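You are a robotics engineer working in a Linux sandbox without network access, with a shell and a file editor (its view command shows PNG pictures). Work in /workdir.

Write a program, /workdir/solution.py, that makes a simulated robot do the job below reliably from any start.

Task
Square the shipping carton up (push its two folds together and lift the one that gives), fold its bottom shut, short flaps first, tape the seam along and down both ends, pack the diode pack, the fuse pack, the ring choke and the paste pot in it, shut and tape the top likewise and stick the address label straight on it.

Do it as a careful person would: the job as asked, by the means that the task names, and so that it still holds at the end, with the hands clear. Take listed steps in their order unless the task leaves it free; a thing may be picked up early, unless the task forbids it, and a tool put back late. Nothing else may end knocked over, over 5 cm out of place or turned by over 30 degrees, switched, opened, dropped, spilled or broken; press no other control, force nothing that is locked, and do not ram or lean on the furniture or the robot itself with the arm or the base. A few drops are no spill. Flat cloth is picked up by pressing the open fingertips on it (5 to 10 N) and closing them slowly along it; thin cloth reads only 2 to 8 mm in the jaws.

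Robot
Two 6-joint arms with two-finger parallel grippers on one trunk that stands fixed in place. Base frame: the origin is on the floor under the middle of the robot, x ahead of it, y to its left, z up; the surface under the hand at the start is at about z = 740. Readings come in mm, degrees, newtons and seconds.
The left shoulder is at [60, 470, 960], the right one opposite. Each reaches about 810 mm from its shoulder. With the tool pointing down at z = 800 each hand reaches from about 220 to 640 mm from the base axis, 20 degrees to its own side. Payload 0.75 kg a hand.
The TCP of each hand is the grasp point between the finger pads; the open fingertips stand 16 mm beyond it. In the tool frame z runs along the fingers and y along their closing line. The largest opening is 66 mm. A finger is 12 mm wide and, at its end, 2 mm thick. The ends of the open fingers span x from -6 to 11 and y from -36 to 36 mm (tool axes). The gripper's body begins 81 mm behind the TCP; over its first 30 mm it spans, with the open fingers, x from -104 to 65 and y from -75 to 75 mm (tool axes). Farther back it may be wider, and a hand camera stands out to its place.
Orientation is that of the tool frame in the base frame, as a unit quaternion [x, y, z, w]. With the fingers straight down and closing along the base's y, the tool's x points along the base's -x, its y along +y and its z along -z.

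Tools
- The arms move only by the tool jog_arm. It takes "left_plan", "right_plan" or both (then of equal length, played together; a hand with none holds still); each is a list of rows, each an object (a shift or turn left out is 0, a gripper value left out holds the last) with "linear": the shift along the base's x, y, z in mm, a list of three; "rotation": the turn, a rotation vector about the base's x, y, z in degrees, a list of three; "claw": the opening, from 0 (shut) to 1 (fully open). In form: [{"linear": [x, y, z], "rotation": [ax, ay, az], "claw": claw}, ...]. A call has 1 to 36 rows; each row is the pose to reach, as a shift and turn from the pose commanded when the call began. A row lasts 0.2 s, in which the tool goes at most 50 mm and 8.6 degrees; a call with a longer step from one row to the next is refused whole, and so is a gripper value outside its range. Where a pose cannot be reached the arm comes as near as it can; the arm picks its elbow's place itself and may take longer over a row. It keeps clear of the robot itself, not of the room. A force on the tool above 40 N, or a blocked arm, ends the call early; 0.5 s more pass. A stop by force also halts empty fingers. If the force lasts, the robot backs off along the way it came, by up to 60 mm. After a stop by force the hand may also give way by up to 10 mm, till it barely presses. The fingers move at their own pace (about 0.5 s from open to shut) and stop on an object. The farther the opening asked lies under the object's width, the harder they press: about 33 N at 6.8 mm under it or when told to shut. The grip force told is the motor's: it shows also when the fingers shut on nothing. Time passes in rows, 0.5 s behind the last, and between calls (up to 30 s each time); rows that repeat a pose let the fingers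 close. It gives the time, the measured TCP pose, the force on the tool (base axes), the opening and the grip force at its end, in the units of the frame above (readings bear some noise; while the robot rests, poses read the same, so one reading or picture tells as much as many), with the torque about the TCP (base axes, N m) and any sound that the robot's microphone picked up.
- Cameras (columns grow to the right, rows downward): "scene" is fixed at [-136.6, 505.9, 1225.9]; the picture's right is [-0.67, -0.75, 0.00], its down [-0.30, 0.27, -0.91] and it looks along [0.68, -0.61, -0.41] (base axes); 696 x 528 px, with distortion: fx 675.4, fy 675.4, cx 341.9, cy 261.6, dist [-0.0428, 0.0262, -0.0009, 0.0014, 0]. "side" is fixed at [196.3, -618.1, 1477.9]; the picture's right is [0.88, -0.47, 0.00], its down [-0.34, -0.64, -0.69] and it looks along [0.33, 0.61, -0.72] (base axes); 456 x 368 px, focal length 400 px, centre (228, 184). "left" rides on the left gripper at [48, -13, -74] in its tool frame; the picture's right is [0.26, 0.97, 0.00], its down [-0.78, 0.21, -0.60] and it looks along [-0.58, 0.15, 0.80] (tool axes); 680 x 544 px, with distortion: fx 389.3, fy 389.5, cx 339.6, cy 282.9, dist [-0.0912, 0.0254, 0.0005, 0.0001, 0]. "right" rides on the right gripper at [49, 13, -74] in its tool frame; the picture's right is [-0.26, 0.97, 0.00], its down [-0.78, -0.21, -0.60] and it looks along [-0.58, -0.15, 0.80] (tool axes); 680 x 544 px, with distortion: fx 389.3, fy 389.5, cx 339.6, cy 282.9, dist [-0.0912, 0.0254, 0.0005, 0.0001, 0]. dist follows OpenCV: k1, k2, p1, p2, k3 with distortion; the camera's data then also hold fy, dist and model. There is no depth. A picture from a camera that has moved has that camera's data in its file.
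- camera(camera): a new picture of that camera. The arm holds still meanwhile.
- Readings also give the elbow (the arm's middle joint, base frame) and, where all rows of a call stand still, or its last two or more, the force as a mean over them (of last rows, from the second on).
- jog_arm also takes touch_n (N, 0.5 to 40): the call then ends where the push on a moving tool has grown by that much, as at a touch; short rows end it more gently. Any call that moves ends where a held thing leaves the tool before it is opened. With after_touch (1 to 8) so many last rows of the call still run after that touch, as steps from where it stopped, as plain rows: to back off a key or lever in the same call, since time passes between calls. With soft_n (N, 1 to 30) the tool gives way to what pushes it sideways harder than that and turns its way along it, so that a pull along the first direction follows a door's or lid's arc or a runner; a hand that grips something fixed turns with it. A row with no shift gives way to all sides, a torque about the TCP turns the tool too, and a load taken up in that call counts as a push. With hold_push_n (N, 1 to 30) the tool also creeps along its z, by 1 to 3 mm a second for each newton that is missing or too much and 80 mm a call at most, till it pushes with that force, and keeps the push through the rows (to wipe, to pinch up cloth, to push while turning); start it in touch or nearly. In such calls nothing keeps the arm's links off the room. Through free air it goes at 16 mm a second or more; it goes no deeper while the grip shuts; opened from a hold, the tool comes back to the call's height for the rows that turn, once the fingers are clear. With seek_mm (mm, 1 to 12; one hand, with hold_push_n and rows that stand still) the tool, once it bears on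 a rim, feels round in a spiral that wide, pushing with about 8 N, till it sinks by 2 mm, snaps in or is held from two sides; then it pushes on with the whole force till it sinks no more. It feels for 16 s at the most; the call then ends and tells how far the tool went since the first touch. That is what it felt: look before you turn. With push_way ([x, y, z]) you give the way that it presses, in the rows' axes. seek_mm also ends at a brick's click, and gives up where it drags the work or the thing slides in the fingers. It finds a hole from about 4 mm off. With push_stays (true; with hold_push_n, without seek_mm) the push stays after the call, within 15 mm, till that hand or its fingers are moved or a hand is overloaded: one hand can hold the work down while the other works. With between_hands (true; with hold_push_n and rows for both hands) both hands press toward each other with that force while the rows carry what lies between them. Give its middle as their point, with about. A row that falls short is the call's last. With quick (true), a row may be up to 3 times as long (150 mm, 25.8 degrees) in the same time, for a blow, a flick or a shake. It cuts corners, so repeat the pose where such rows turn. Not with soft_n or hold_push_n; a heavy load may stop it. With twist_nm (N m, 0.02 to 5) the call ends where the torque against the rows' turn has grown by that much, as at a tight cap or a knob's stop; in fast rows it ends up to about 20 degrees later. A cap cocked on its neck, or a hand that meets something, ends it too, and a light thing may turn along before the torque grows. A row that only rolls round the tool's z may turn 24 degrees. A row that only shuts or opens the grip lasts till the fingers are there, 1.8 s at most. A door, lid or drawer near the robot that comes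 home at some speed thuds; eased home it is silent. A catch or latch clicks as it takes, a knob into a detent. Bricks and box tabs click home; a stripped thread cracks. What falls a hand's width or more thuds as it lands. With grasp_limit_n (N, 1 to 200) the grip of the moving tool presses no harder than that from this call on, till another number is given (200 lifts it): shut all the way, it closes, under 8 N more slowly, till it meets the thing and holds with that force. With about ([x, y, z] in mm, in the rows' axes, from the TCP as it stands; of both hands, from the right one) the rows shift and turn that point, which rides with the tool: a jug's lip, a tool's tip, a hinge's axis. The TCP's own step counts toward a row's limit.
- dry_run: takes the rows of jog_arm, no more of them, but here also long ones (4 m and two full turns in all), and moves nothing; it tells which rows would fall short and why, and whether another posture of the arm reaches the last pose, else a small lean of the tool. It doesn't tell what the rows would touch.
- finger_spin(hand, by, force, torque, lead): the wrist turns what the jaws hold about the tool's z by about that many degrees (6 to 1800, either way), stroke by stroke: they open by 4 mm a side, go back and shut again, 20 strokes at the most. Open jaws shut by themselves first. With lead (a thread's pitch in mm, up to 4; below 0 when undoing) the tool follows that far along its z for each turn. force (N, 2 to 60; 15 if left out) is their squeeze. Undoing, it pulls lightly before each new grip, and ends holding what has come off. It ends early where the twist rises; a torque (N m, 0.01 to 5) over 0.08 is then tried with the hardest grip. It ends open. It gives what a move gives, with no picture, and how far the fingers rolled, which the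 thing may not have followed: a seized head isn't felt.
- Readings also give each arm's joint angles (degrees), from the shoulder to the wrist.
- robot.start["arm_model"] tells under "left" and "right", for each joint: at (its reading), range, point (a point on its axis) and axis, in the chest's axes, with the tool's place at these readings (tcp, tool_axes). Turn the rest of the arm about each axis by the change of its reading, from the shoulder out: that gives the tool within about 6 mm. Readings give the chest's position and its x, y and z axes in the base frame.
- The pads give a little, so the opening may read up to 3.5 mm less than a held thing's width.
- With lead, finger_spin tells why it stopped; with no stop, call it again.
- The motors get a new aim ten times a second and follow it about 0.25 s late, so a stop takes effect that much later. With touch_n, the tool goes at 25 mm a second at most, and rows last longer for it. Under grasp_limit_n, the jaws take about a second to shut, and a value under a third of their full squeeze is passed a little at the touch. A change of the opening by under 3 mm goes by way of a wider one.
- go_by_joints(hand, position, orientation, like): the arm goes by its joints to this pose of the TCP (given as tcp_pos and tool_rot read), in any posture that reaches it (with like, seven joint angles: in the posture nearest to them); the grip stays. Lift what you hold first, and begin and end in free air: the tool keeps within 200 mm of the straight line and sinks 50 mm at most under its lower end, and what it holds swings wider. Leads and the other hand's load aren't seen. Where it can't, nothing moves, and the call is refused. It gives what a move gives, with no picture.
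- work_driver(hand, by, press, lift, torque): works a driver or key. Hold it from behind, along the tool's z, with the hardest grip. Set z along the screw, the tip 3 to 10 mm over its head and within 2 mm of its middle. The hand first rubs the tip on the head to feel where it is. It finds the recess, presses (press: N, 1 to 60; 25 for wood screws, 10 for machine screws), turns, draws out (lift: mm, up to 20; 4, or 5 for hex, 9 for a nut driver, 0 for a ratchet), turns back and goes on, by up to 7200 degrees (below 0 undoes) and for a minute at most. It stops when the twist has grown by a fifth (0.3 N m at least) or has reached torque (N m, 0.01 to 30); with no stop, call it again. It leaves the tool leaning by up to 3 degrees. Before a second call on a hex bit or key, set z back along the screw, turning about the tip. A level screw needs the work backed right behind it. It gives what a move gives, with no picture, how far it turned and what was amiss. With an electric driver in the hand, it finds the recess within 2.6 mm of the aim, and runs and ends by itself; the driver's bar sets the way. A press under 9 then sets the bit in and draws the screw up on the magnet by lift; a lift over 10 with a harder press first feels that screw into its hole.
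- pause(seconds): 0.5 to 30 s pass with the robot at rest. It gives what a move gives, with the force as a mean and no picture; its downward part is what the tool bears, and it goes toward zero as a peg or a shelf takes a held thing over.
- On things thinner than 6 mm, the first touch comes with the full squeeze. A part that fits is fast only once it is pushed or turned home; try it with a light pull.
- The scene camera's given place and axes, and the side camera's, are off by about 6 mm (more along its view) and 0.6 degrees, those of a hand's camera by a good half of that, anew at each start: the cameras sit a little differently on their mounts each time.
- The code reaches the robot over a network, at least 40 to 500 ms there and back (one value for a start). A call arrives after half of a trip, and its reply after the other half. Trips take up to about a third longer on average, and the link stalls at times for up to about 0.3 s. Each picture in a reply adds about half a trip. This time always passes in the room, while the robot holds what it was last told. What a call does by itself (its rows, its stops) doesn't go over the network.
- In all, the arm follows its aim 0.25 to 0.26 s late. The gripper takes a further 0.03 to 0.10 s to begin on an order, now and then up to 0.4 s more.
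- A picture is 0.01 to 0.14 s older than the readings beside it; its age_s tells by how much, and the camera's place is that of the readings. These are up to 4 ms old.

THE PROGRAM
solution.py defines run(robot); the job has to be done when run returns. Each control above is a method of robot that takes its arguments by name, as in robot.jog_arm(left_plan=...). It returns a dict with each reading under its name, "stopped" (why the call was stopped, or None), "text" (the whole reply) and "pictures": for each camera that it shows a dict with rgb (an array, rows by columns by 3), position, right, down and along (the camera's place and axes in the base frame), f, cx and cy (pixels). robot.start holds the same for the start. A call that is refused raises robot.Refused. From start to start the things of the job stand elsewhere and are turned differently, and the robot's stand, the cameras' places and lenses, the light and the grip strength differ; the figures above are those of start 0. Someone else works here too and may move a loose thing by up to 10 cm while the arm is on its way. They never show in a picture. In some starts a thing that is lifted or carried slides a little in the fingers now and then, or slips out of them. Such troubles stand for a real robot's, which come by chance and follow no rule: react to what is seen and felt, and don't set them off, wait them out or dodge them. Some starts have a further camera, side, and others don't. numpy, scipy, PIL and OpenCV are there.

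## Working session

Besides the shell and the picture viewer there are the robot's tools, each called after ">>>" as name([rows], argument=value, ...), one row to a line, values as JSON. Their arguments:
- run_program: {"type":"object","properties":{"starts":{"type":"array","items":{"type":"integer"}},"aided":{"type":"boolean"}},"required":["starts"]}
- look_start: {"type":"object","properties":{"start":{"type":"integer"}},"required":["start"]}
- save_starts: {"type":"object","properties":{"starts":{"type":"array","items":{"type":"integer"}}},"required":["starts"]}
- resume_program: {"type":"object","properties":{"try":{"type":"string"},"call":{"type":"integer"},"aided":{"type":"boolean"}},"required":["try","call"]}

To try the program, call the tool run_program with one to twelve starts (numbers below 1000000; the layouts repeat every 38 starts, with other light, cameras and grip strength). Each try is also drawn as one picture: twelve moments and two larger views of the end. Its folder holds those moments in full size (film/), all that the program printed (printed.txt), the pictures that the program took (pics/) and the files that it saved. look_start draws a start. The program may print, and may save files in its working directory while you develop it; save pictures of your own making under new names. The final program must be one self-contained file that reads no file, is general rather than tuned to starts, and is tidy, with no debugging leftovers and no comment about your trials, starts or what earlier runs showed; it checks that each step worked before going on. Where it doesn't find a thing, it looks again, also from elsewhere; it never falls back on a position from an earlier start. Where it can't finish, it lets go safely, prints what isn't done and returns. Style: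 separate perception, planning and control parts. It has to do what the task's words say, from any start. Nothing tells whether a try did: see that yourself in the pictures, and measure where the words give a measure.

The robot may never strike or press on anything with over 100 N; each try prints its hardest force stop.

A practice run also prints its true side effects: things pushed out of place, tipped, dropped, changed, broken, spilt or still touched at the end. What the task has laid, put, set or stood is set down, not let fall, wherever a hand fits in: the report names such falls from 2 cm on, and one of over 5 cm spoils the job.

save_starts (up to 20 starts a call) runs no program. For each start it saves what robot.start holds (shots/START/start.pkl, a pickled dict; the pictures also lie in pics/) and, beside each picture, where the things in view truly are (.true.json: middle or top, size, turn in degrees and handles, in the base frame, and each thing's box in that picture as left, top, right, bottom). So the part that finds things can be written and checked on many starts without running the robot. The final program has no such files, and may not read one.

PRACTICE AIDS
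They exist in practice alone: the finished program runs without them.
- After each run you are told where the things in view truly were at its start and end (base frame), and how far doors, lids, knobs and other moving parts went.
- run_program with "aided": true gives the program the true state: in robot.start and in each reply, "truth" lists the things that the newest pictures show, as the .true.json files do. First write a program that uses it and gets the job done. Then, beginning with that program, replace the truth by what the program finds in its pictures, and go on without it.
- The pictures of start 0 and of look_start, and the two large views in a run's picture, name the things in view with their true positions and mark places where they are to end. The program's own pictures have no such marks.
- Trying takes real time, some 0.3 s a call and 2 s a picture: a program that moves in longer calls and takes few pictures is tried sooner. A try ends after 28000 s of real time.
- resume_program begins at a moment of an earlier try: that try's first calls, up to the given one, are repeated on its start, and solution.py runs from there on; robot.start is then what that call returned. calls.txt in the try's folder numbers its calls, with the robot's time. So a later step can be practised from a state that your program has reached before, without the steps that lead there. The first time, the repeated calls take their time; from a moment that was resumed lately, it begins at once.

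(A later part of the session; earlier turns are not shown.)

```bash
cd /workdir && sed -n 1,340p prog/d_stages.py
```

```text
from d_planning import *


# ======================================================================================
# Planning of the steps: where the carton is to stand, and how each hand meets it
# ======================================================================================

ENOUGH = 12.0
ROLLS = tuple(range(-180, 180, 30))
TIP = np.array([(x, y, 16.0) for x in (-2, 8) for y in (-2, 2)])
SHANK = np.array([(x, y, 0.0) for x in (-6, 11) for y in (-8, 8)])


@dataclass
class Plan:
    """For each hand a function that gives its pose, and how safe the whole is; below 0 it is not."""
    score: float
    tools: dict

    def poses(self, *sample):
        return {hand: tool(*sample) for hand, tool in self.tools.items()}

    def ways(self, samples):
        return {hand: [tool(*sample) for sample in samples] for hand, tool in self.tools.items()}


@dataclass
class Wish:
    """One hand's part in a step: its pose as tool(value, *sample), and the values to choose from."""
    hand: str
    tool: object
    options: list
    gap: float = 0
    elbow: float = FREE_ELBOW
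    load: np.ndarray = field(default_factory=lambda: NO_BALLS)
    standoff: float = STANDOFF


def plan_hands(scene, samples, cartons, *wishes, touched=('carton', 'table')):
    """Chooses for one hand after the other. cartons holds the carton's state at each sample, or is None."""
    fixed = scene.only(*(name for name in touched if name != 'carton' and name not in scene.goods))
    near = [fixed + (carton.blocks() if carton else []) for carton in cartons or [None] * len(samples)]
    plan, other = Plan(AMPLE, {}), None
    for wish in wishes:
        reach = Reach(wish.hand, scene.blocks(*touched), near, wish.gap, wish.load, wish.elbow, other)
        score, plan.tools[wish.hand] = reach.best(wish.tool, samples, wish.options, wish.standoff)
        plan.score = min(plan.score, score)
        if score < -20:
            return Plan(score, {rest.hand: functools.partial(rest.tool, rest.options[0][1]) for rest in wishes} | plan.tools)
        balls = np.vstack([finger_balls(round(wish.gap)), wish.load, body_balls(wish.hand)])
        other = [arm_balls(wish.hand, joints, balls) for joints in postures(wish.hand, plan.ways(samples)[wish.hand])]
    return plan


@functools.cache
def stances(azimuths, leans, rolls=ROLLS):
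    """Tool axes to choose from, each with a cost; the first azimuth and the first lean cost nothing."""
    return [(abs(azimuth - azimuths[0]) / 20 + abs(lean - leans[0]) / 6, leaning(azimuth, lean, roll))
            for azimuth in azimuths for lean in leans for roll in rolls]


def lowest(tool):
    return apply(tool, TIP)[:, 2].min()


def toward_shoulder(hand, point):
    return atan2(*(SHOULDER[hand] - point)[1::-1])


def clearance(scene, cartons):
    """The least distance between the carton, in any of these states, and the other things or the bench's edge."""
    points = np.array([carton.points() for carton in cartons])
    gaps = block_gaps(points, 0, scene.blocks('carton', 'table', 'stand'))
    inward = (points - scene.edge[:3, 3]) @ scene.edge[:3, 0]
    return np.minimum(gaps, np.where(points[..., 2] < scene.table + 5, inward + 15, np.inf).min(1))


def passage(scene, way):
    """The clearance along a way; as much as is lacking at its start is forgiven until it has left there."""
    gaps = clearance(scene, way)
    return (gaps + max(ENOUGH - gaps[0], 0) * np.linspace(1.5, 0, len(way)).clip(0, 1)).min()


def slides(start, goal):
    """Ways over the bench: shifting and turning at once, shifting first, or turning first."""
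    swing, shift = wrap(yaw_of(goal.frame) - yaw_of(start.frame)), goal.middle - start.middle
    even = np.linspace(0, 1, 7)
    early, late = (2 * even).clip(0, 1), (2 * even - 1).clip(0, 1)
    return [[start.moved(along * shift, around * swing) for along, around in zip(*shares)]
            for shares in ((even, even), (early, late), (late, early))]


def best_slide(scene, start, goal):
    best = (-np.inf, None)
    for way in slides(start, goal):
        if best[0] < ENOUGH:
            best = max(best, (passage(scene, way), way), key=lambda pair: pair[0])
    return best


def best_place(carton, seeds, scores, moving=4.0):
    """Where the least of scores(carton there) is highest; any move from the present place has a cost.

    seeds are rows of x, y and yaw for the carton's middle. Returns that score and the carton there.
    """
    here = np.append(carton.middle[:2], yaw_of(carton.frame))
    best = {'value': -np.inf}

    def consider(place):
        change = place - here
        there = carton.moved(np.append(change[:2], 0), change[2]) if change.any() else carton
        cost = moving * change.any() + np.hypot(*change[:2]) / 150 + abs(change[2]) / 60
        score = ENOUGH
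        for part in itertools.chain([ENOUGH], scores(there)):
            score = min(score, part)
            value = score - cost - 30 * (score < 0)
            if value <= best['value']:
                return False
        best.update(value=value, score=score, carton=there, place=place)
        return True

    for place in [here] + [np.array(seed, float) for seed in seeds]:
        consider(place)
    for size in (1, 0.5):
        steps = size * np.vstack([np.diag((24, 24, 10)), np.diag((-24, -24, -10))])
        for _ in range(6):
            if not any(consider(best['place'] + step) for step in steps):
                break
    return best['score'], best['carton']


def grid(xs, ys, yaws):
    return list(itertools.product(xs, ys, yaws))


def plan_look(scene, hand, mount, other, point, azimuth, elevation, distance, steady):
    """A pose from which the hand's camera sees the point from about that side; if steady, at just that elevation."""
    def tool(value):
        swing, rise, far, roll = value
        ray = -(heading(azimuth + swing) * cos(elevation + rise) + Z * sin(elevation + rise))
        camera = axes_from(ray, np.cross(ray, heading(azimuth + swing) - Z)) @ rot_z(roll) @ rot_x(-15)
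        return pose(camera, point - ray * distance * far) @ inverse(mount)

    options = [(abs(swing) / 8 + abs(rise) / 4 + abs(far - 1) * 20 + abs(roll) / 40, (swing, rise, far, roll))
               for swing in (-50, -25, 0, 25, 50) for rise in ((0,) if steady else (-24, -12, 0, 12)) for far in (0.8, 1, 1.3, 1.7)
               for roll in (-90, -45, 0, 45, 90, 180)]
    score, tool = Reach(hand, scene.blocks(), gap=FULL_GAP, other=[other]).best(tool, [()], options)
    return Plan(score, {hand: tool})


def plan_retreat(scene, hand, tool, gap, load, other):
    """A pose a little farther from everything, or None if the hand is clear."""
    reach = Reach(hand, scene.blocks(), gap=gap, load=load, other=[other] * 2)
    if reach.margins([[tool]])[0] > ENOUGH:
        return None
    away = unit((tool[:3, 3] - (scene.carton.middle if scene.carton else SHOULDER[OTHER[hand]])) * (1, 1, 0) + 1e-6)
    goals = [shifted(tool, 45 * unit(way)) for way in (-tool[:3, 2], Z - tool[:3, 2], Z, away + Z, away)]
    margins = reach.margins([[goal] for goal in goals]) + reach.margins([[blend(tool, goal, 0.4)] for goal in goals])
    return goals[int(np.argmax(margins + (4, 3, 4, 0, 0)))] if margins.max() > -60 else None


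# ---- Squaring up. In the carton's footing the left fold lies at x = -100 and the right one at +240.

def plan_drag(scene, way, hands):
    """Fingertips that press on the flat carton and take it along."""
    def wish(hand):
        along = 40 if len(hands) == 1 else {'left': -75, 'right': 150}[hand]
        azimuth = toward_shoulder(hand, apply(way[0].footing(), along * X))

        def tool(stance, carton):
            return touching(rot_z(azimuth) @ stance, apply(carton.footing(), (along, 0, 10)), Z)
        return Wish(hand, tool, stances((0, -30, 30), (15, 30, 42, 52), (-180, -90, 0, 90)))
    return plan_hands(scene, [(carton,) for carton in way[::2]], None, *map(wish, hands))


def leading(stance):
    """The fingertip's corner that leads along -x, and its height above the lowest one."""
    corners_ = TIP @ stance.T
    index = np.argmin(corners_[:, 0] - 1e-3 * corners_[:, 2])
    return TIP[index], corners_[index, 2] - corners_[:, 2].min()


@functools.cache
def fold_stances(hand):
    """The folds lock unless a corner of the fingertip meets them at the height of the hinge."""
    leans, rises = {'left': ((24, 32, 40), (2.6, 4.8)), 'right': ((19, 25, 32), (0, 6))}[hand]
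    return [(cost, stance) for cost, stance in stances((0, -20, 20, -40, 40), leans)
            if (SHANK @ stance.T)[:, 0].min() > (TIP @ stance.T)[:, 0].min() + 1 and rises[0] <= leading(stance)[1] <= rises[1]]


def plan_opening(scene, carton):
    """The left fingertip rests on the bench at its fold; the right one follows the fold that rises."""
    footing = carton.footing()

    def left(stance, skew, out):
        corner, rise = leading(stance)
        return footing @ with_tip_at(rot_z(180) @ stance, np.array([-LENGTH / 2 - out, 0, rise]), corner)

    def right(stance, skew, out):
        fold = np.array([LENGTH / 2 + WIDTH * cos(skew) + out, 0, BOARD + 0.8 + WIDTH * sin(skew)])
        return footing @ with_tip_at(stance, fold, leading(stance)[0])

    samples = [(FLAT, 12), (FLAT, -5), (30, -5), (60, -5), (20, 20)]
    return plan_hands(scene, samples, [replace(carton, skew=skew) for skew, _ in samples],
                      Wish('left', left, fold_stances('left'), elbow=LOADED_ELBOW, standoff=30),
                      Wish('right', right, fold_stances('right'), standoff=30))


def plan_overbend(scene, carton):
    """The left fingertip pins a flap of the lowest wall; the right one leads the right wall past the square."""
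    footing = carton.footing()

    def left(value, angle, radius, off):
        stance, along = value
        return footing @ touching(stance, np.array([along, -106, BOARD]), Z)

    def right(stance, angle, radius, off):
        outward, normal = np.array([cos(angle), 0, sin(angle)]), np.array([sin(angle), 0, -cos(angle)])
        point = np.array([LENGTH / 2, -15, BOARD]) + radius * outward + off * normal
        return footing @ with_tip_at(stance, point, leading(stance)[0])

    pins = [(cost + (40 - along) / 15, (stance, along)) for along in (40, 5, -30)
            for cost, stance in stances((-115, -135), (52, 45, 58), (-90, -60, -30, 0, 30, 60, 90))]
    samples = [(10, 165, BOARD), (30, 133, 17), (60, 133, 7), (90, 133, BOARD), (135, 133, BOARD), (60, 150, 30)]
    return plan_hands(scene, samples, [replace(carton, skew=skew) for skew in (21, 35, 62, 90, 135, 90)],
                      Wish('left', left, pins), Wish('right', right, fold_stances('right'), standoff=30))


def squaring_scores(scene, carton):
    yield clearance(scene, [replace(carton, skew=skew) for skew in (FLAT, 90, 135)]).min()
    yield plan_opening(scene, carton).score
    yield plan_overbend(scene, carton).score
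    square = replace(carton, skew=90)
    yield max(plan_pinch(scene, carry_way(scene, square, stood_up(scene, square, x))).score for x in (390, 440))


# ---- Moving the squared carton

def stood_up(scene, carton, x):
    """The squared carton, that far ahead, after a quarter turn that brings its near flaps up."""
    return Carton(flat_pose(x, *carton.middle[1:], yaw_of(carton.frame)), carton.skew).on(scene.table)


def squeeze_frame(start, goal):
    """In the carton's frame: the middle between the fingertips, x toward the right hand's wall and z up.

    For a quarter turn it lies low on the side that is to rise, so that the carton's own weight turns it.
    Also returns half the width there and the angle of that turn.
    """
    rotation = start.frame[:3, :3]
    axis = int(abs(rotation[1, 1]) > 0.6 * abs(rotation[1, 0]) and abs(rotation[2, 1]) < 0.5)
    up, rising = rotation[2].round(), goal.frame[2, :3].round()
    axes = axes_from(up, -np.sign(rotation[1, axis]) * np.eye(3)[axis])
    roll = atan2(rising @ axes[:, 1], rising @ up)
    return pose(axes, (rising * (84, 0, 62) - up * (48, 0, 62)) * (abs(roll) > 1)), OUTER[axis], roll


def carry_way(scene, start, goal):
    """The carton lifted, rolled about the line between the hands, and set down."""
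    grip, _, roll = squeeze_frame(start, goal)
    first, last = (carton.frame @ pose(grip[:3, :3]) for carton in (start, goal))
    swing = wrap(yaw_of(last) - yaw_of(first))
    frames = [pose(rot_z(yaw_of(first) + share * swing) @ rot_x(share * roll) @ grip[:3, :3].T,
                   (1 - share) * first[:3, 3] + share * last[:3, 3]) for share in np.linspace(0, 1, 13)]
    lifts = np.interp(range(13), (0, 7, 10, 12), (3, 16, 16, 6)) * (abs(roll) > 1)
    return [start] + [start.at(frame).on(scene.table + lift) for frame, lift in zip(frames, lifts)] + [goal]


def pivoting(rotation, point, normal):
    """Tool pose whose foremost fingertip corner, or the middle of such an edge, meets a face at the point."""
    depths = TIP @ rotation.T @ normal
    return with_tip_at(rotation, point, np.average(TIP, 0, np.exp((depths.min() - depths) / 0.4)))


def plan_carry(scene, start, goal):
    """A fingertip on each of two opposite walls. The right hand turns with the carton, so as not to brake it."""
    grip, half, roll = squeeze_frame(start, goal)
    way = carry_way(scene, start, goal)

    def left(value, carton, out):
        held = carton.frame @ grip
        follows, stance = value
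        level = rot_z(yaw_of(held if follows else start.frame @ grip))
        return pivoting(level @ stance, apply(held, -(half + out) * X), -held[:3, 0])

    def right(stance, carton, out):
        return carton.frame @ grip @ pivoting(stance, (half + out) * X, X)

    turning = abs(wrap(yaw_of(goal.frame @ grip) - yaw_of(start.frame @ grip))) > 15
    rolls = (-180, -120, -60, 0, 60, 120)
    pivots = [(cost, (follows, stance)) for follows in ((1, 0) if turning else (1,))
              for cost, stance in stances((180, 160, 200, 140, 220), (45, 35, 55, 65), rolls)]
    drivers = [(cost + abs(tilt) / 20, rot_x(tilt - roll / 2) @ stance) for tilt in (0, -15, 15, -30, 30)
               for cost, stance in stances((0,), (50, 40, 60), rolls)]
    cartons = [way[k] for k in (0, 0, 4, 7, 10, -1, -1)]
    plan = plan_hands(scene, list(zip(cartons, (20, 0, 0, 0, 0, 0, 20))), cartons,
                      Wish('left', left, pivots, standoff=30), Wish('right', right, drivers, standoff=30))
    return Plan(min(plan.score, passage(scene, way[1::2])), plan.tools)


def plan_tumble(scene, carton):
    """Where the carton is to be after the next quarter turn that brings its shut end down."""
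    def scores(there):
        yield plan_carry(scene, carton, there).score
        if carton.standing:
            yield plan_carry(scene, there, tumbled(there, way)).score

    def tumbled(start, angle):
        return start.at(start.frame @ pose(rot_y(angle))).on(scene.table)

    found = []
    for way in (90, -90):
        if tumbled(carton, way).frame[2, 2] < 0.5:
            found.append(best_place(tumbled(carton, way), (), scores, 0))
    return max(found, key=lambda pair: pair[0])[1]


@functools.cache
def pinches(index):
    """Grips on the edge of a flap, in its frame, each with a cost."""
    return [(abs(along) / 20 + abs(slant) / 15, pose(rot_x(slant) @ axes_from(-Z, side * Y), (BOARD / 2, along, FLAP - 15)))
            for along in ((0,) if index < 2 else (0, -40, 40)) for slant in (0, -18, 18, -35, 35, -50, 50) for side in (-1, 1)]


def plan_pinch(scene, way):
    """One hand holds a flap that stands straight out, and leads the carton along the way."""
    start = way[0]

    def tool(grip, carton):
        return carton.frame @ grip

    options = [(cost + 2 * (index < 2), inverse(start.frame) @ start.flap(index, 0) @ grip) for index in range(4)
               if abs(start.up[index]) < 15 and start.flap(index, 0)[2, 3] > scene.table + 40 for cost, grip in pinches(index)]
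    return max((plan_hands(scene, [(carton,) for carton in way], way, Wish(hand, tool, options, 30)) for hand in HANDS[::-1]),
               key=lambda plan: plan.score)


def best_way(scene, start, goal):
    """The clearance on a way to the goal, and that way: over the bench, or with a quarter turn."""
    if start.standing == goal.standing:
```

```bash
cd /workdir && sed -n 340,660p prog/d_stages.py
```

```text
    if start.standing == goal.standing:
        return best_slide(scene, start, goal)
    way = carry_way(scene, start, goal)
    return passage(scene, way[1::2]), way


def reaching_scores(scene, start, goal):
    """How safely the carton gets from one place to another."""
    if goal is not start and start.pinchable:
        score, way = best_way(scene, start, goal)
        yield score
        yield plan_pinch(scene, way).score
    elif goal is not start and start.skew > 45:
        yield plan_carry(scene, start, goal).score
    elif goal is not start:
        yield best_slide(scene, start, goal)[0]


# ---- Folding. Flap 0 or 3 is the right hand's, flap 1 or 2 the left's.

SHORT_FLAP, LONG_FLAP = {'right': 0, 'left': 1}, {'right': 3, 'left': 2}


def on_flap(carton, index, radius=50):
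    """The fingertip on the outside of a flap at any angle; the stance's azimuth counts from the wall's normal."""
    level = carton.walls()[index][0][:3, :3]
    hinged = functools.cache(functools.partial(carton.flap, index))

    def tool(stance, angle, out):
        flap = hinged(angle)
        return touching(level @ stance, apply(flap, (BOARD + out, 0, radius)), flap[:3, 0])
    return tool


def plan_short_flaps(scene, carton):
    samples = [(0, 20), (0, 0), (45, 0), (90, 0), (130, 0), (60, 0)]
    cartons = [replace(carton, up=(angle, angle, 0, 0)) for angle, _ in samples]
    return plan_hands(scene, samples, cartons, *(Wish(hand, on_flap(carton, SHORT_FLAP[hand]),
                                                      stances((0, -30, 30), (25, 20, 32, 40))) for hand in HANDS))


def short_flap_scores(scene, carton):
    yield clearance(scene, [carton]).min()
    yield plan_short_flaps(scene, carton).score


def plan_first_long_flap(scene, carton):
    """The right fingers, spread, hold both short flaps down while the left hand folds its long flap."""
    fold = on_flap(carton, LONG_FLAP['left'])

    def spreader(stance, angle, out, height):
        return carton.frame @ with_tip_at(stance, np.array([0, -20 - sin(8) * max(height - 47, 0), height]))

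    samples = [(0, 20, 130), (0, 0, 22), (45, 0, 22), (90, 0, 22), (90, 0, 130)]
    return plan_hands(scene, samples, None, Wish('right', spreader, stances((-90,), (8,), (180,)), 50, standoff=0),
                      Wish('left', lambda stance, angle, out, height: fold(stance, angle, out),
                           stances((10, -10, 30, 50), (47, 54, 40), (180, 150, -150, 120, -120, 0))))


def plan_second_long_flap(scene, carton, left):
    """The right hand folds its long flap while the left, at the pose left, keeps the other one down."""
    samples = [(0, 20), (0, 0), (45, 0), (90, 0), (45, 0)]
    cartons = [replace(carton, up=(90, 90, 90, angle)) for angle, _ in samples]
    return plan_hands(scene, samples, cartons, Wish('left', lambda *_: left, [(0, None)], standoff=0),
                      Wish('right', on_flap(carton, LONG_FLAP['right'], 56), stances((0, -25, 25), (35, 28, 42))))


# ---- Taping. The roller runs toward the robot; a station is its place along the seam, its height
# above the top, and the gun's tilt toward the way it runs.

SHALLOW_GRIP = pose(axes_from(-Z, -X), (-199, 32, -8))
DEEP_GRIP = shifted(SHALLOW_GRIP, -22 * Z)
BALANCED = (21, 32)    # between these tilts the gun balances on its roller
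NOSE = np.array([(ROLLER * cos(a), ROLLER * sin(a), -GUN_HALF) for a in range(0, 360, 10)])


def gun_on_nose(table, foot, yaw, pitch, tilt=0):
    """The gun with its handle raised by pitch and its roller on the bench."""
    rotation = rot_z(yaw) @ rot_y(pitch) @ rot_z(tilt)
    return pose(rotation, np.append((foot + GUN_HALF * rotation[:, 2])[:2], table - (NOSE @ rotation.T)[:, 2].min()))


def plan_raising(scene, gun):
    """The gun is drawn up on its nose; the tool is told by the share of that way, the tilt and the grip."""
    def tool(value, share, tilt, grip):
        foot, yaw = value
        drawn = np.interp(share, (0.07, 0.75), (0, 1))
        return gun_on_nose(scene.table, (1 - drawn) * gun[:3, 3] + drawn * foot,
                           yaw_of(gun) + drawn * (yaw - yaw_of(gun)), 90 * share, tilt) @ grip

    options = [(np.linalg.norm((x, y) - gun[:2, 3]) / 60 + abs(yaw + 90) / 15, (np.array([x, y, 0]), yaw))
               for x in (400, 450, 500) for y in (-380, -430, -480, -530) for yaw in (-90, -110, -70)]
    samples = [(share, 0, SHALLOW_GRIP) for share in (0, 0.25, 0.5, 0.75, 1)] + [(1, BALANCED[1], DEEP_GRIP)]
    load = moved_balls(inverse(SHALLOW_GRIP), GUN_BALLS[GUN_BALLS[:, 0] < -60])
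    return plan_hands(replace(scene, gun=None), samples, None, Wish('right', tool, options, 30, 54, load, 0), touched=('table',))


def seam_frame(carton):
    return carton.frame @ flat_pose(0, 0, OUTER[2], 180)


def gun_at(carton, along, height, tilt):
    return seam_frame(carton) @ pose(rot_z(90) @ rot_y(90) @ rot_z(tilt), (along, 0, height))


def gun_wrench(tool, force):
    """What the hand has to bear for the gun's weight and for a force at its roller."""
    gun, tcp, weight = tool @ inverse(DEEP_GRIP), tool[:3, 3], GUN_WEIGHT * Z
    moment = np.cross(gun[:3, 3] - tcp, force) + np.cross(apply(gun, GUN_MIDDLE) - tcp, weight)
    return np.append(force + 1.4 * weight, moment / 1000)


def roller_force(tool, moment, way):
    """How hard the roller presses that way, told by the moment about the fingers, which reads truest."""
    idle, loaded = (gun_wrench(tool, force)[3:] @ tool[:3, 2] for force in (0 * way, way))
    return (-moment @ tool[:3, 2] - idle) / (loaded - idle)


def gun_way(scene, start, goal, load):
    """Poses for straight moves, on which the gun keeps hanging as it does."""
    def tool(corners_, leg, share):
        return blend(corners_[leg], corners_[leg + 1], share)

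    top = max(start[2, 3], goal[2, 3])
    options = [(rise / 30 + abs(late - 0.5) * 2, (start, shifted(via, Z * (top + rise - via[2, 3])), goal)) for rise in (0, 40, 80)
               for late in (0, 0.5, 1) for via in (blend(start, goal, late), pose(blend(start, goal, 0.5)[:3, :3], (start[0, 3], goal[1, 3], 0)),
                                                   pose(blend(start, goal, 0.5)[:3, :3], (goal[0, 3], start[1, 3], 0)))]
    samples = [(0, 0.33), (0, 0.67), (0, 1), (1, 0.33), (1, 0.67)]
    _, best = Reach('right', scene.blocks(), gap=22, load=load, elbow=54).best(tool, samples, options)
    return [best(0, 1), goal]


def plan_taping(scene, carton):
    """The right hand's tool takes a station and the share of the last tilt; the left one presses and braces."""
    def right(last_tilt, along, height, share, aside=0):
        return shifted(gun_at(carton, along, height, 5 + share * (last_tilt - 5)) @ DEEP_GRIP, -aside * carton.frame[:3, 1])

    stations = [(-140, -35, 0, 110), (-135, -35, 0), (-112, 24, 0), (-5, 13, 0), (94, 13, 0.1), (118, 20, 1),
                (131, 8, 1), (116, -46, 1), (150, -30, 0.3), (170, 60, 0.1)]
    gun = Wish('right', right, [(0, 64), (3, 58), (6, 52)], 22, LOADED_ELBOW, moved_balls(inverse(DEEP_GRIP), GUN_BALLS), 0)
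    return plan_hands(replace(scene, gun=None), stations, None, gun, touched=('carton',))


def plan_pressing(scene, carton, taping, bracing):
    """The left hand straddles the seam until the tape holds, then braces the carton beside the seam."""
    spot, gap = ((-10, 52), 0) if bracing else ((-52, 0), FULL_GAP)
    stations = [(-5, 13, 0), (45, 13, 0.05), (94, 13, 0.1), (116, -46, 1)] if bracing else [(-112, 24, 0), (-5, 13, 0)]

    def left(stance, *_):
        return carton.frame @ touching(stance, np.append(spot, OUTER[2]), Z)

    options = stances((90, 70, 110), (45, 38, 52), (180, 120, -120, 0)) if bracing else stances((140, 125, 160), (38, 30, 46), (180, 0))
    gun = Wish('right', lambda _, *station: taping.tools['right'](*station), [(0, None)], 22,
               load=moved_balls(inverse(DEEP_GRIP), GUN_BALLS), standoff=0)
    return plan_hands(replace(scene, gun=None), stations, [replace(carton, up=SHUT)] * len(stations), gun, Wish('left', left, options, gap))


def plan_shutting(scene, carton, left):
    """The right hand straddles the seam and shuts both long flaps, so that the left one can take the pose left."""
    def right(stance, height):
        return carton.frame @ touching(stance, np.array([58, 0, OUTER[2] + height]), Z)

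    return plan_hands(scene, [(0,), (70,)], None, Wish('left', lambda *_: left, [(0, None)], FULL_GAP, standoff=0),
                      Wish('right', right, stances((0, 180), (0, 10, 20), (0, 180)), FULL_GAP, standoff=0))


def taping_scores(scene, carton):
    taping = plan_taping(scene, carton)
    yield taping.score
    for bracing in (True, False):
        pressing = plan_pressing(scene, carton, taping, bracing)
        yield pressing.score + 4
    yield plan_shutting(scene, carton, pressing.tools['left']()).score + 4


def long_flap_scores(scene, carton):
    yield clearance(scene, [carton]).min()
    yield from taping_scores(scene, carton)
    first = plan_first_long_flap(scene, carton)
    yield first.score
    yield plan_second_long_flap(scene, carton, first.tools['left'](90, 0, 0)).score


# ---- Packing. The left hand brings each good from the tray to a spot on the bench; the right one,
# which can lean so as to pass between the flaps, puts it in. A good's frame has x along its length.

SLOTS = {'diode pack': (32, 26), 'ring choke': (22, -43), 'fuse pack': (-32, 36), 'paste pot': (-37, -43)}
PACKING_LEAN = 30


def grip_of(name, lean, roll, height, offset=0):
    """The tool in the good's frame: jaws level and across it, the wrist leaning toward +x, the tip at that height."""
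    middle = (height + GOODS[name][2]) / 2
    return with_tip_at(leaning(0, lean, roll), np.array([offset - (middle - height) * sin(lean) / cos(lean), 0, height]))


def turned_goods(name, frame):
    """The frames that look alike to the hand."""
    return [frame @ flat_pose(0, 0, 0, yaw) for yaw in range(0, 360, 20 if name in ROUND else 180)]


def plan_taking(scene, hand, name, frame, grips):
    """The tool takes a height above the good. Jaws may come in askew, as the good turns into them."""
    def tool(value, height):
        return shifted(value[0], height * Z)

    if not grips:
        return Plan(-99, {}), None
    askew = [(0, WORLD)] if name in ROUND else [(abs(yaw) / 4 + abs(tilt) / 3, pose(rot_z(yaw) @ rot_x(tilt)))
                                                for yaw in (0, -12, 12) for tilt in (0, -12, 12, -22, 22)]
    centre = pose(None, GOODS[name][2] / 2 * Z)
    options = [(cost + extra, (turned @ centre @ twist @ inverse(centre) @ grip, grip)) for cost, grip in grips
               for turned in turned_goods(name, frame) for extra, twist in askew]
    others = replace(scene, goods={other: place for other, place in scene.goods.items() if other != name})
    touched = ('table',) + ('tray',) * (scene.tray is not None)
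    plan = plan_hands(others, [(0,), (50,)], None, Wish(hand, tool, options, taking_gap(name)), touched=touched)
    return plan, plan.tools[hand].args[0][1]


def taking_gap(name):
    return min(GOODS[name][1] + 20, FULL_GAP) if name in GOODS else 20


def handover_spots(scene, name):
    """Frames on the bench with room for a good and for the right hand that takes it, each with a cost."""
    spots = [(abs(y + 90) / 100, flat_pose(x, y, scene.table, toward_shoulder('left', np.array([x, y, 0])) + swing))
             for x in (scene.edge[0, 3] + 65, 400, 460, 520) for y in (-20, -60, -100, -140, -180) for swing in (0, -25)]
    frames, blocks = np.array([frame for _, frame in spots]), scene.blocks('table', name)
    reach = Reach('right', blocks, gap=FULL_GAP)
    grip = packing_grip('ring choke')
    room = np.maximum(*(reach.margins((frames @ turned @ grip)[:, None]) for turned in (WORLD, flat_pose(0, 0, 0, 180))))
    return list(itertools.compress(spots, (room > 10) & (block_gaps(frames[:, None, :3, 3], 0, blocks) > 55)))


def plan_handover(scene, name, grips, hand='left'):
    """Where a hand sets a thing down; the tool takes a height above that place."""
    def tool(value, height):
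        return shifted(value, height * Z)

    options = [(cost + extra, frame @ turned @ grip) for cost, frame in handover_spots(scene, name) for extra, grip in grips
               for turned in (WORLD, flat_pose(0, 0, 0, 180))[:1 + (hand == 'right' or name == 'label')]]
    if not options:
        return Plan(-99, {})
    return plan_hands(scene, [(0,), (50,)], None, Wish(hand, tool, options, FULL_GAP), touched=('table',))


def handover_grips(scene, name):
    """The left hand's grips on a good, each with a cost that also tells how well it can then be set down."""
    grips = [grip_of(name, lean, roll, 4 if name == 'ring choke' else 8) for lean in (18, 26, 34, 42, 50) for roll in (0, 180)]
    scores = [plan_handover(scene, name, [(0, grip)]).score for grip in grips]
    return [(max(ENOUGH - score, 0) + index / 4, grip) for index, (score, grip) in enumerate(zip(scores, grips)) if score > 0]


def packing_grip(name):
    """High on the good and toward its outer end, so that the gripper's body just passes over the long flap."""
    return grip_of(name, PACKING_LEAN, 0, 6 if name == 'ring choke' else 13, abs(SLOTS[name][1]) - 43)


def slot_of(carton, name):
    along, across = SLOTS[name]
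    return carton.frame @ flat_pose(along, across, -SHORT_HINGE, -90 * np.sign(across))


def plan_placing(scene, carton, name):
    """The hand enters steeply and near the middle, and leans over once its camera is between the flaps.

    The tool takes the height above the slot.
    """
    along, across = SLOTS[name]
    grip, tilt = packing_grip(name), (abs(along) - 14) / 2

    def tool(_, height):
        steeper, inward, nearer = (np.interp(height, (0, 16, 36), shares) for shares in ((0, 6, 12), (0, 4, 8), (0, 0, 0.5)))
        rotation = rot_y(-np.sign(along) * tilt * (1 - nearer)) @ rot_z(-90 * np.sign(across))
        floor = -SHORT_HINGE + 4 + GOODS[name][1] / 2 * sin(tilt)
        tip = apply(pose(rotation, (along * (1 - nearer), across - np.sign(across) * inward, floor + height)) @ grip, FINGERTIP)
        return carton.frame @ with_tip_at(rotation @ rot_y(-steeper) @ grip[:3, :3], tip)

    return plan_hands(replace(scene, goods={}), [(170,), (36,), (0,)], None, Wish('right', tool, [(0, None)], FULL_GAP, standoff=0))


def packing_scores(scene, carton, names):
    yield clearance(scene, [carton]).min()
    for name in names:
        yield plan_placing(scene, carton, name).score
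    yield plan_handover(replace(scene, carton=carton), 'diode pack', [(0, grip_of('diode pack', 34, roll, 8)) for roll in (0, 180)]).score


# ---- Labelling. A label's frame has x from its free end toward its far end.

def label_grip(frame, along, height, tilt):
    return frame @ with_tip_at(axes_from((cos(tilt), 0, -sin(tilt)), Y), np.array([along, 0, height]))


def plan_peeling(scene):
    tool = label_grip(scene.label, 15 - LABEL_SIZE[0] / 2, 3, 50)
    return plan_hands(scene, [()], None, Wish('left', lambda _: tool, [(0, None)], 26), touched=('label', 'feeder'))


def label_place(carton):
    return carton.frame @ pose(None, (0, 20, OUTER[2]))


def plan_laying(scene, carton):
    """The left hand lays the label down as it hangs; the right one dabs it. Each takes its own spot."""
    place = label_place(carton)

    def right(stance, _, spot):
        return touching(stance, apply(place, spot), Z)

    samples = [((-20, 110, 40), (70, -70, 60)), ((-34, 35, 36), (70, -70, 60)), ((-42, 7, 35), (40, 0, 0)),
               ((-75, 14, 35), (40, 0, 0)), ((-110, 70, 35), (0, 0, 0))]
    return plan_hands(scene, samples, [carton] * 5, Wish('left', lambda _, station, spot: label_grip(place, *station), [(0, None)], 10, standoff=0),
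                      Wish('right', right, stances((-130, -100, -70), (25, 15, 35))))


def labelling_scores(scene, carton):
    yield clearance(scene, [carton]).min()
    yield plan_laying(scene, carton).score
```

```bash
cd /workdir && cat prog/e_control.py
```

```text
from c_perception import *
from d_stages import *


# ======================================================================================
# Control: soft joints, so each aim is offset by sag, friction and the push that is wanted
# ======================================================================================

SAG = np.array([0, 0.13, 0.12, 0.7, 0.3, 0])        # degrees for each N m of the arm's own weight
LAG = np.array([0.12, 0.7, 0.42, 0.15, 0.2, 0.1])   # degrees by which friction holds a joint back
GIVE = np.array([0.7, 0.13, 0.12, 0.7, 0.3, 6])     # degrees for each N m from outside
ROWS_A_CALL, ROW_LIMIT = 36, (48, 8.3)


class Stopped(Trouble):
    """The robot ended a move early."""


def own_weight(hand, joints):
    """The torques that gravity puts on the joints."""
    points, axes, tcp = joint_axes(hand, joints)
    middles = ((points[1] + points[2]) / 2, (points[2] + points[3]) / 2, points[3] + 70 * unit(tcp - points[3]))
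    torques = np.zeros(6)
    for middle, mass, carriers in zip(middles, (0.8, 0.9, 0.8), (2, 3, 6)):
        moments = np.cross(middle - points[:carriers], -9.81e-3 * mass * Z)
        torques[:carriers] += (axes[:carriers] * moments).sum(1)
    return torques


def wrench(force=(0, 0, 0), moment=(0, 0, 0)):
    return np.append(force, moment).astype(float)


class Arm:
    """One arm's calibration, readings and aim. Joint angles are true ones: readings plus offsets."""

    def __init__(self, hand, reply):
        self.hand = hand
        self.offsets, self.mount, self.tint = np.zeros(6), MOUNT[hand], None
        self.release()
        self.read(reply)
        self.opening = self.gap
        self.let_be()

    def read(self, reply):
        """Takes the readings in; the pose, which is told more finely, refines the joint angles."""
        hand = self.hand
        joints = np.delete(np.array(reply[hand + '_joint angles'], float), 2)
        tool = forward(hand, joints)
        rotation = Rotation.from_quat(reply[hand + '_tool_rot']).as_matrix() @ tool[:3, :3].T
        error = np.append((reply[hand + '_tcp_pos'] - tool[:3, 3]) / 1000, np.radians(to_rotvec(rotation)))
        motion = jacobian(hand, joints)
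        weighted = motion.T * np.repeat((5.0, 0.35), 3) ** 2
        self.readings = joints + np.degrees(np.linalg.solve(weighted @ motion + np.eye(6), weighted @ error))
        self.gap = reply[hand + '_finger_gap']
        self.force, self.moment = np.array(reply[hand + '_ft_force']), np.array(reply[hand + '_moment'])

    @property
    def joints(self):
        return self.readings + self.offsets

    @property
    def tool(self):
        return forward(self.hand, self.joints)

    @property
    def goal(self):
        return forward(self.hand, self.target)

    @property
    def camera(self):
        return self.tool @ self.mount

    def tool_balls(self, gap=None):
        return np.vstack([finger_balls(round(self.opening if gap is None else gap)), self.load, body_balls(self.hand)])

    def balls(self):
        return arm_balls(self.hand, self.target, self.tool_balls())

    def aim(self, joints, slack, push):
        """The pose to command so that the arm rests in this posture and pushes as wanted."""
        joints = joints - self.offsets
        return forward(self.hand, joints - SAG * own_weight(self.hand, joints) + LAG * slack
                       + GIVE * (jacobian(self.hand, joints).T @ push))

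    def let_be(self):
        """Takes the place where the arm is as its aim, as the robot does after a stop."""
        self.target, self.slack, self.push = self.joints, np.zeros(6), wrench()
        self.command = self.aim(self.joints, self.slack, self.push)

    def ease(self):
        """Makes the place where the arm is its goal, so that with the next move it pushes no more."""
        with_gun = self.held and self.held[0] == 'gun'
        self.target, self.push = self.joints, gun_wrench(self.tool, 0 * Z) if with_gun else wrench()

    def observe(self, gain):
        """Corrects the idea of the commanded pose by where the free arm has come to rest."""
        self.command = blend(self.command, self.aim(self.joints, self.slack, self.push), gain)

    def hold(self, name, grip):
        self.held, self.load = (name, grip), load_balls(name, grip)

    def release(self):
        self.held, self.load = None, NO_BALLS

    def recalibrate(self, offsets, mount, tint):
        self.target = self.target + offsets - self.offsets
        self.offsets, self.mount, self.tint = offsets, mount, tint


def holds(arm):
    """Whether the jaws stand as far apart as the held thing is thick; a label is too thin to tell."""
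    name = arm.held[0]
    return name == 'label' or arm.gap > (GOODS[name][2] - 8 if name in GOODS else 9)


def playable(steps, commands):
    """The hands' steps, each ending in its aim, with more put in where an aim lies too far from the last."""
    finer, last = {hand: [] for hand in steps}, commands
    for row in zip(*steps.values()):
        aims = {hand: step[-1] for hand, step in zip(steps, row)}
        parts = int(max((np.array(apart(last[hand], aims[hand])) / ROW_LIMIT).max() for hand in steps)) + 1
        for hand, step in zip(steps, row):
            finer[hand] += [(*step[:-1], blend(last[hand], aims[hand], (k + 1) / parts)) for k in range(parts)]
        last = aims
    return finer


class Rig:
    """Both arms and the cameras."""

    def __init__(self, robot, scene):
        self.robot, self.scene = robot, scene
        self.arms = {hand: Arm(hand, robot.start) for hand in HANDS}
        self.heard = ''
        self.rng = np.random.default_rng(0)

    def __getitem__(self, hand):
        return self.arms[hand]

    def take(self, reply):
        if 'left_tcp_pos' in reply:
            for arm in self.arms.values():
                arm.read(reply)
        self.heard += ''.join(line for line in reply['text'].splitlines() if line.startswith('heard'))
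        return reply

    def play(self, rows, gaps=None, pushes=None):
        """Plays postures for one or both hands, while the pushes go over to the new ones."""
        gaps, pushes = gaps or {}, pushes or {}
        count = max(map(len, rows.values()))
        steps = {}
        for hand, way in rows.items():
            arm = self[hand]
            arm.opening = gaps.get(hand, arm.opening)
            last, slack, steps[hand] = arm.target, arm.slack, []
            wanted = np.append(pushes.get(hand, arm.push), np.zeros(3))[:6]
            for joints, push in zip(list(way) + [way[-1]] * (count - len(way)), np.linspace(arm.push, wanted, count + 1)[1:]):
                slack, last = np.clip(slack + (joints - last) / 0.12, -1, 1), joints
                steps[hand].append((joints, slack, push, arm.aim(joints, slack, push)))
        steps = playable(steps, {hand: self[hand].command for hand in rows})
        for first in range(0, max(map(len, steps.values())), ROWS_A_CALL):
            plans = {}
            for hand in rows:
                arm, part = self[hand], steps[hand][first:first + ROWS_A_CALL]
                claw = {'claw': min(gaps[hand] / FULL_GAP, 1.0)} if hand in gaps else {}
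                plans[hand + '_plan'] = [dict(linear=(aim[:3, 3] - arm.command[:3, 3]).tolist(), **claw,
                                              rotation=to_rotvec(aim[:3, :3] @ arm.command[:3, :3].T).tolist())
                                         for *_, aim in part]
            reply = self.take(self.robot.jog_arm(**plans))
            for hand in rows:
                arm = self[hand]
                arm.target, arm.slack, arm.push, arm.command = steps[hand][first:first + ROWS_A_CALL][-1]
            if reply['stopped'] or 'out of reach' in reply['text']:
                for hand in HANDS if reply['stopped'] else rows:
                    self[hand].let_be()
                raise Stopped(reply['stopped'] or 'out of reach')

    def move(self, step=20, turning=6, hold=0, gaps=None, pushes=None, **goals):
        """Straight moves through a pose or a list of poses for each hand, in step with each other."""
        goals = {hand: way if isinstance(way, list) else [way] for hand, way in goals.items()}
        legs = max(map(len, goals.values()))
        goals = {hand: [self[hand].goal] + way + way[-1:] * (legs - len(way)) for hand, way in goals.items()}
        tools = {hand: [] for hand in goals}
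        for leg in range(legs):
            spans = np.array([apart(way[leg], way[leg + 1]) for way in goals.values()]) / (step, turning)
            count = max(int(np.ceil(spans.max() - 0.01)), 1)
            for hand, way in goals.items():
                tools[hand] += [blend(way[leg], way[leg + 1], k / count) for k in range(1, count + 1)]
        rows = {hand: postures(hand, way + way[-1:] * hold) for hand, way in tools.items()}
        for hand, way in rows.items():
            if not np.abs(np.diff(np.vstack([self[hand].target, way]), axis=0)).max() < 90:
                raise Trouble(f'the {hand} arm cannot follow a straight way')
        self.play(rows, gaps, pushes)

    def stay(self, rows, gaps=None, pushes=None):
        """Changes openings or pushes on the spot."""
        self.play({hand: [self[hand].target] * rows for hand in {*(gaps or ()), *(pushes or ())}}, gaps, pushes)

    def travel(self, hand, goal, gap=None, spared=(), hold=0):
        """Goes through free air to a pose or a posture."""
        arm = self[hand]
        goal = np.asarray(goal, float) if np.ndim(goal) == 1 else postures(hand, goal)
        if not np.isfinite(goal).all():
            raise Trouble(f'a pose is out of the {hand} arm\'s reach')
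        balls = arm.tool_balls(None if gap is None else max(gap, arm.opening))
        way = free_way(hand, arm.target, goal, balls, self.scene.blocks(*spared), self[OTHER[hand]].balls(), self.rng)
        self.play({hand: joint_rows(hand, way) + [goal] * hold}, None if gap is None else {hand: gap})
        arm.observe(0.4)

    def settle(self, *hands, within=1.5, tries=3):
        """Brings free hands closer to their goals."""
        for _ in range(tries):
            rows = {}
            for hand in hands:
                arm = self[hand]
                distance, angle = apart(arm.tool, arm.goal)
                if distance > within or angle > 0.8:
                    arm.observe(1)
                    rows[hand], arm.target = [arm.target] * 2, arm.joints
            if not rows:
                return
            self.play(rows)

    def feel_down(self, *hands):
        """Lowers the hands until something holds each of them back."""
        for _ in range(7):
            sinking = [hand for hand in hands if (self[hand].tool - self[hand].goal)[2, 3] < 3.5]
            if not sinking:
                return
            self.move(step=3, hold=2, **{hand: shifted(self[hand].goal, -4 * Z) for hand in sinking})
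        raise Trouble('the fingertips do not meet the bench')

    def wait(self, seconds):
        self.take(self.robot.pause(seconds=seconds))

    def picture(self, hand):
        picture = self.take(self.robot.camera(camera=hand))['pictures'][hand]
        balls = [np.column_stack(arm_balls(arm.hand, arm.joints, arm.tool_balls(arm.gap))) for arm in self.arms.values()]
        view = View(hand, picture, self[hand].readings, self[hand].camera, np.vstack(balls))
        return view if self[hand].tint is None else view.balance(self[hand].tint)
```

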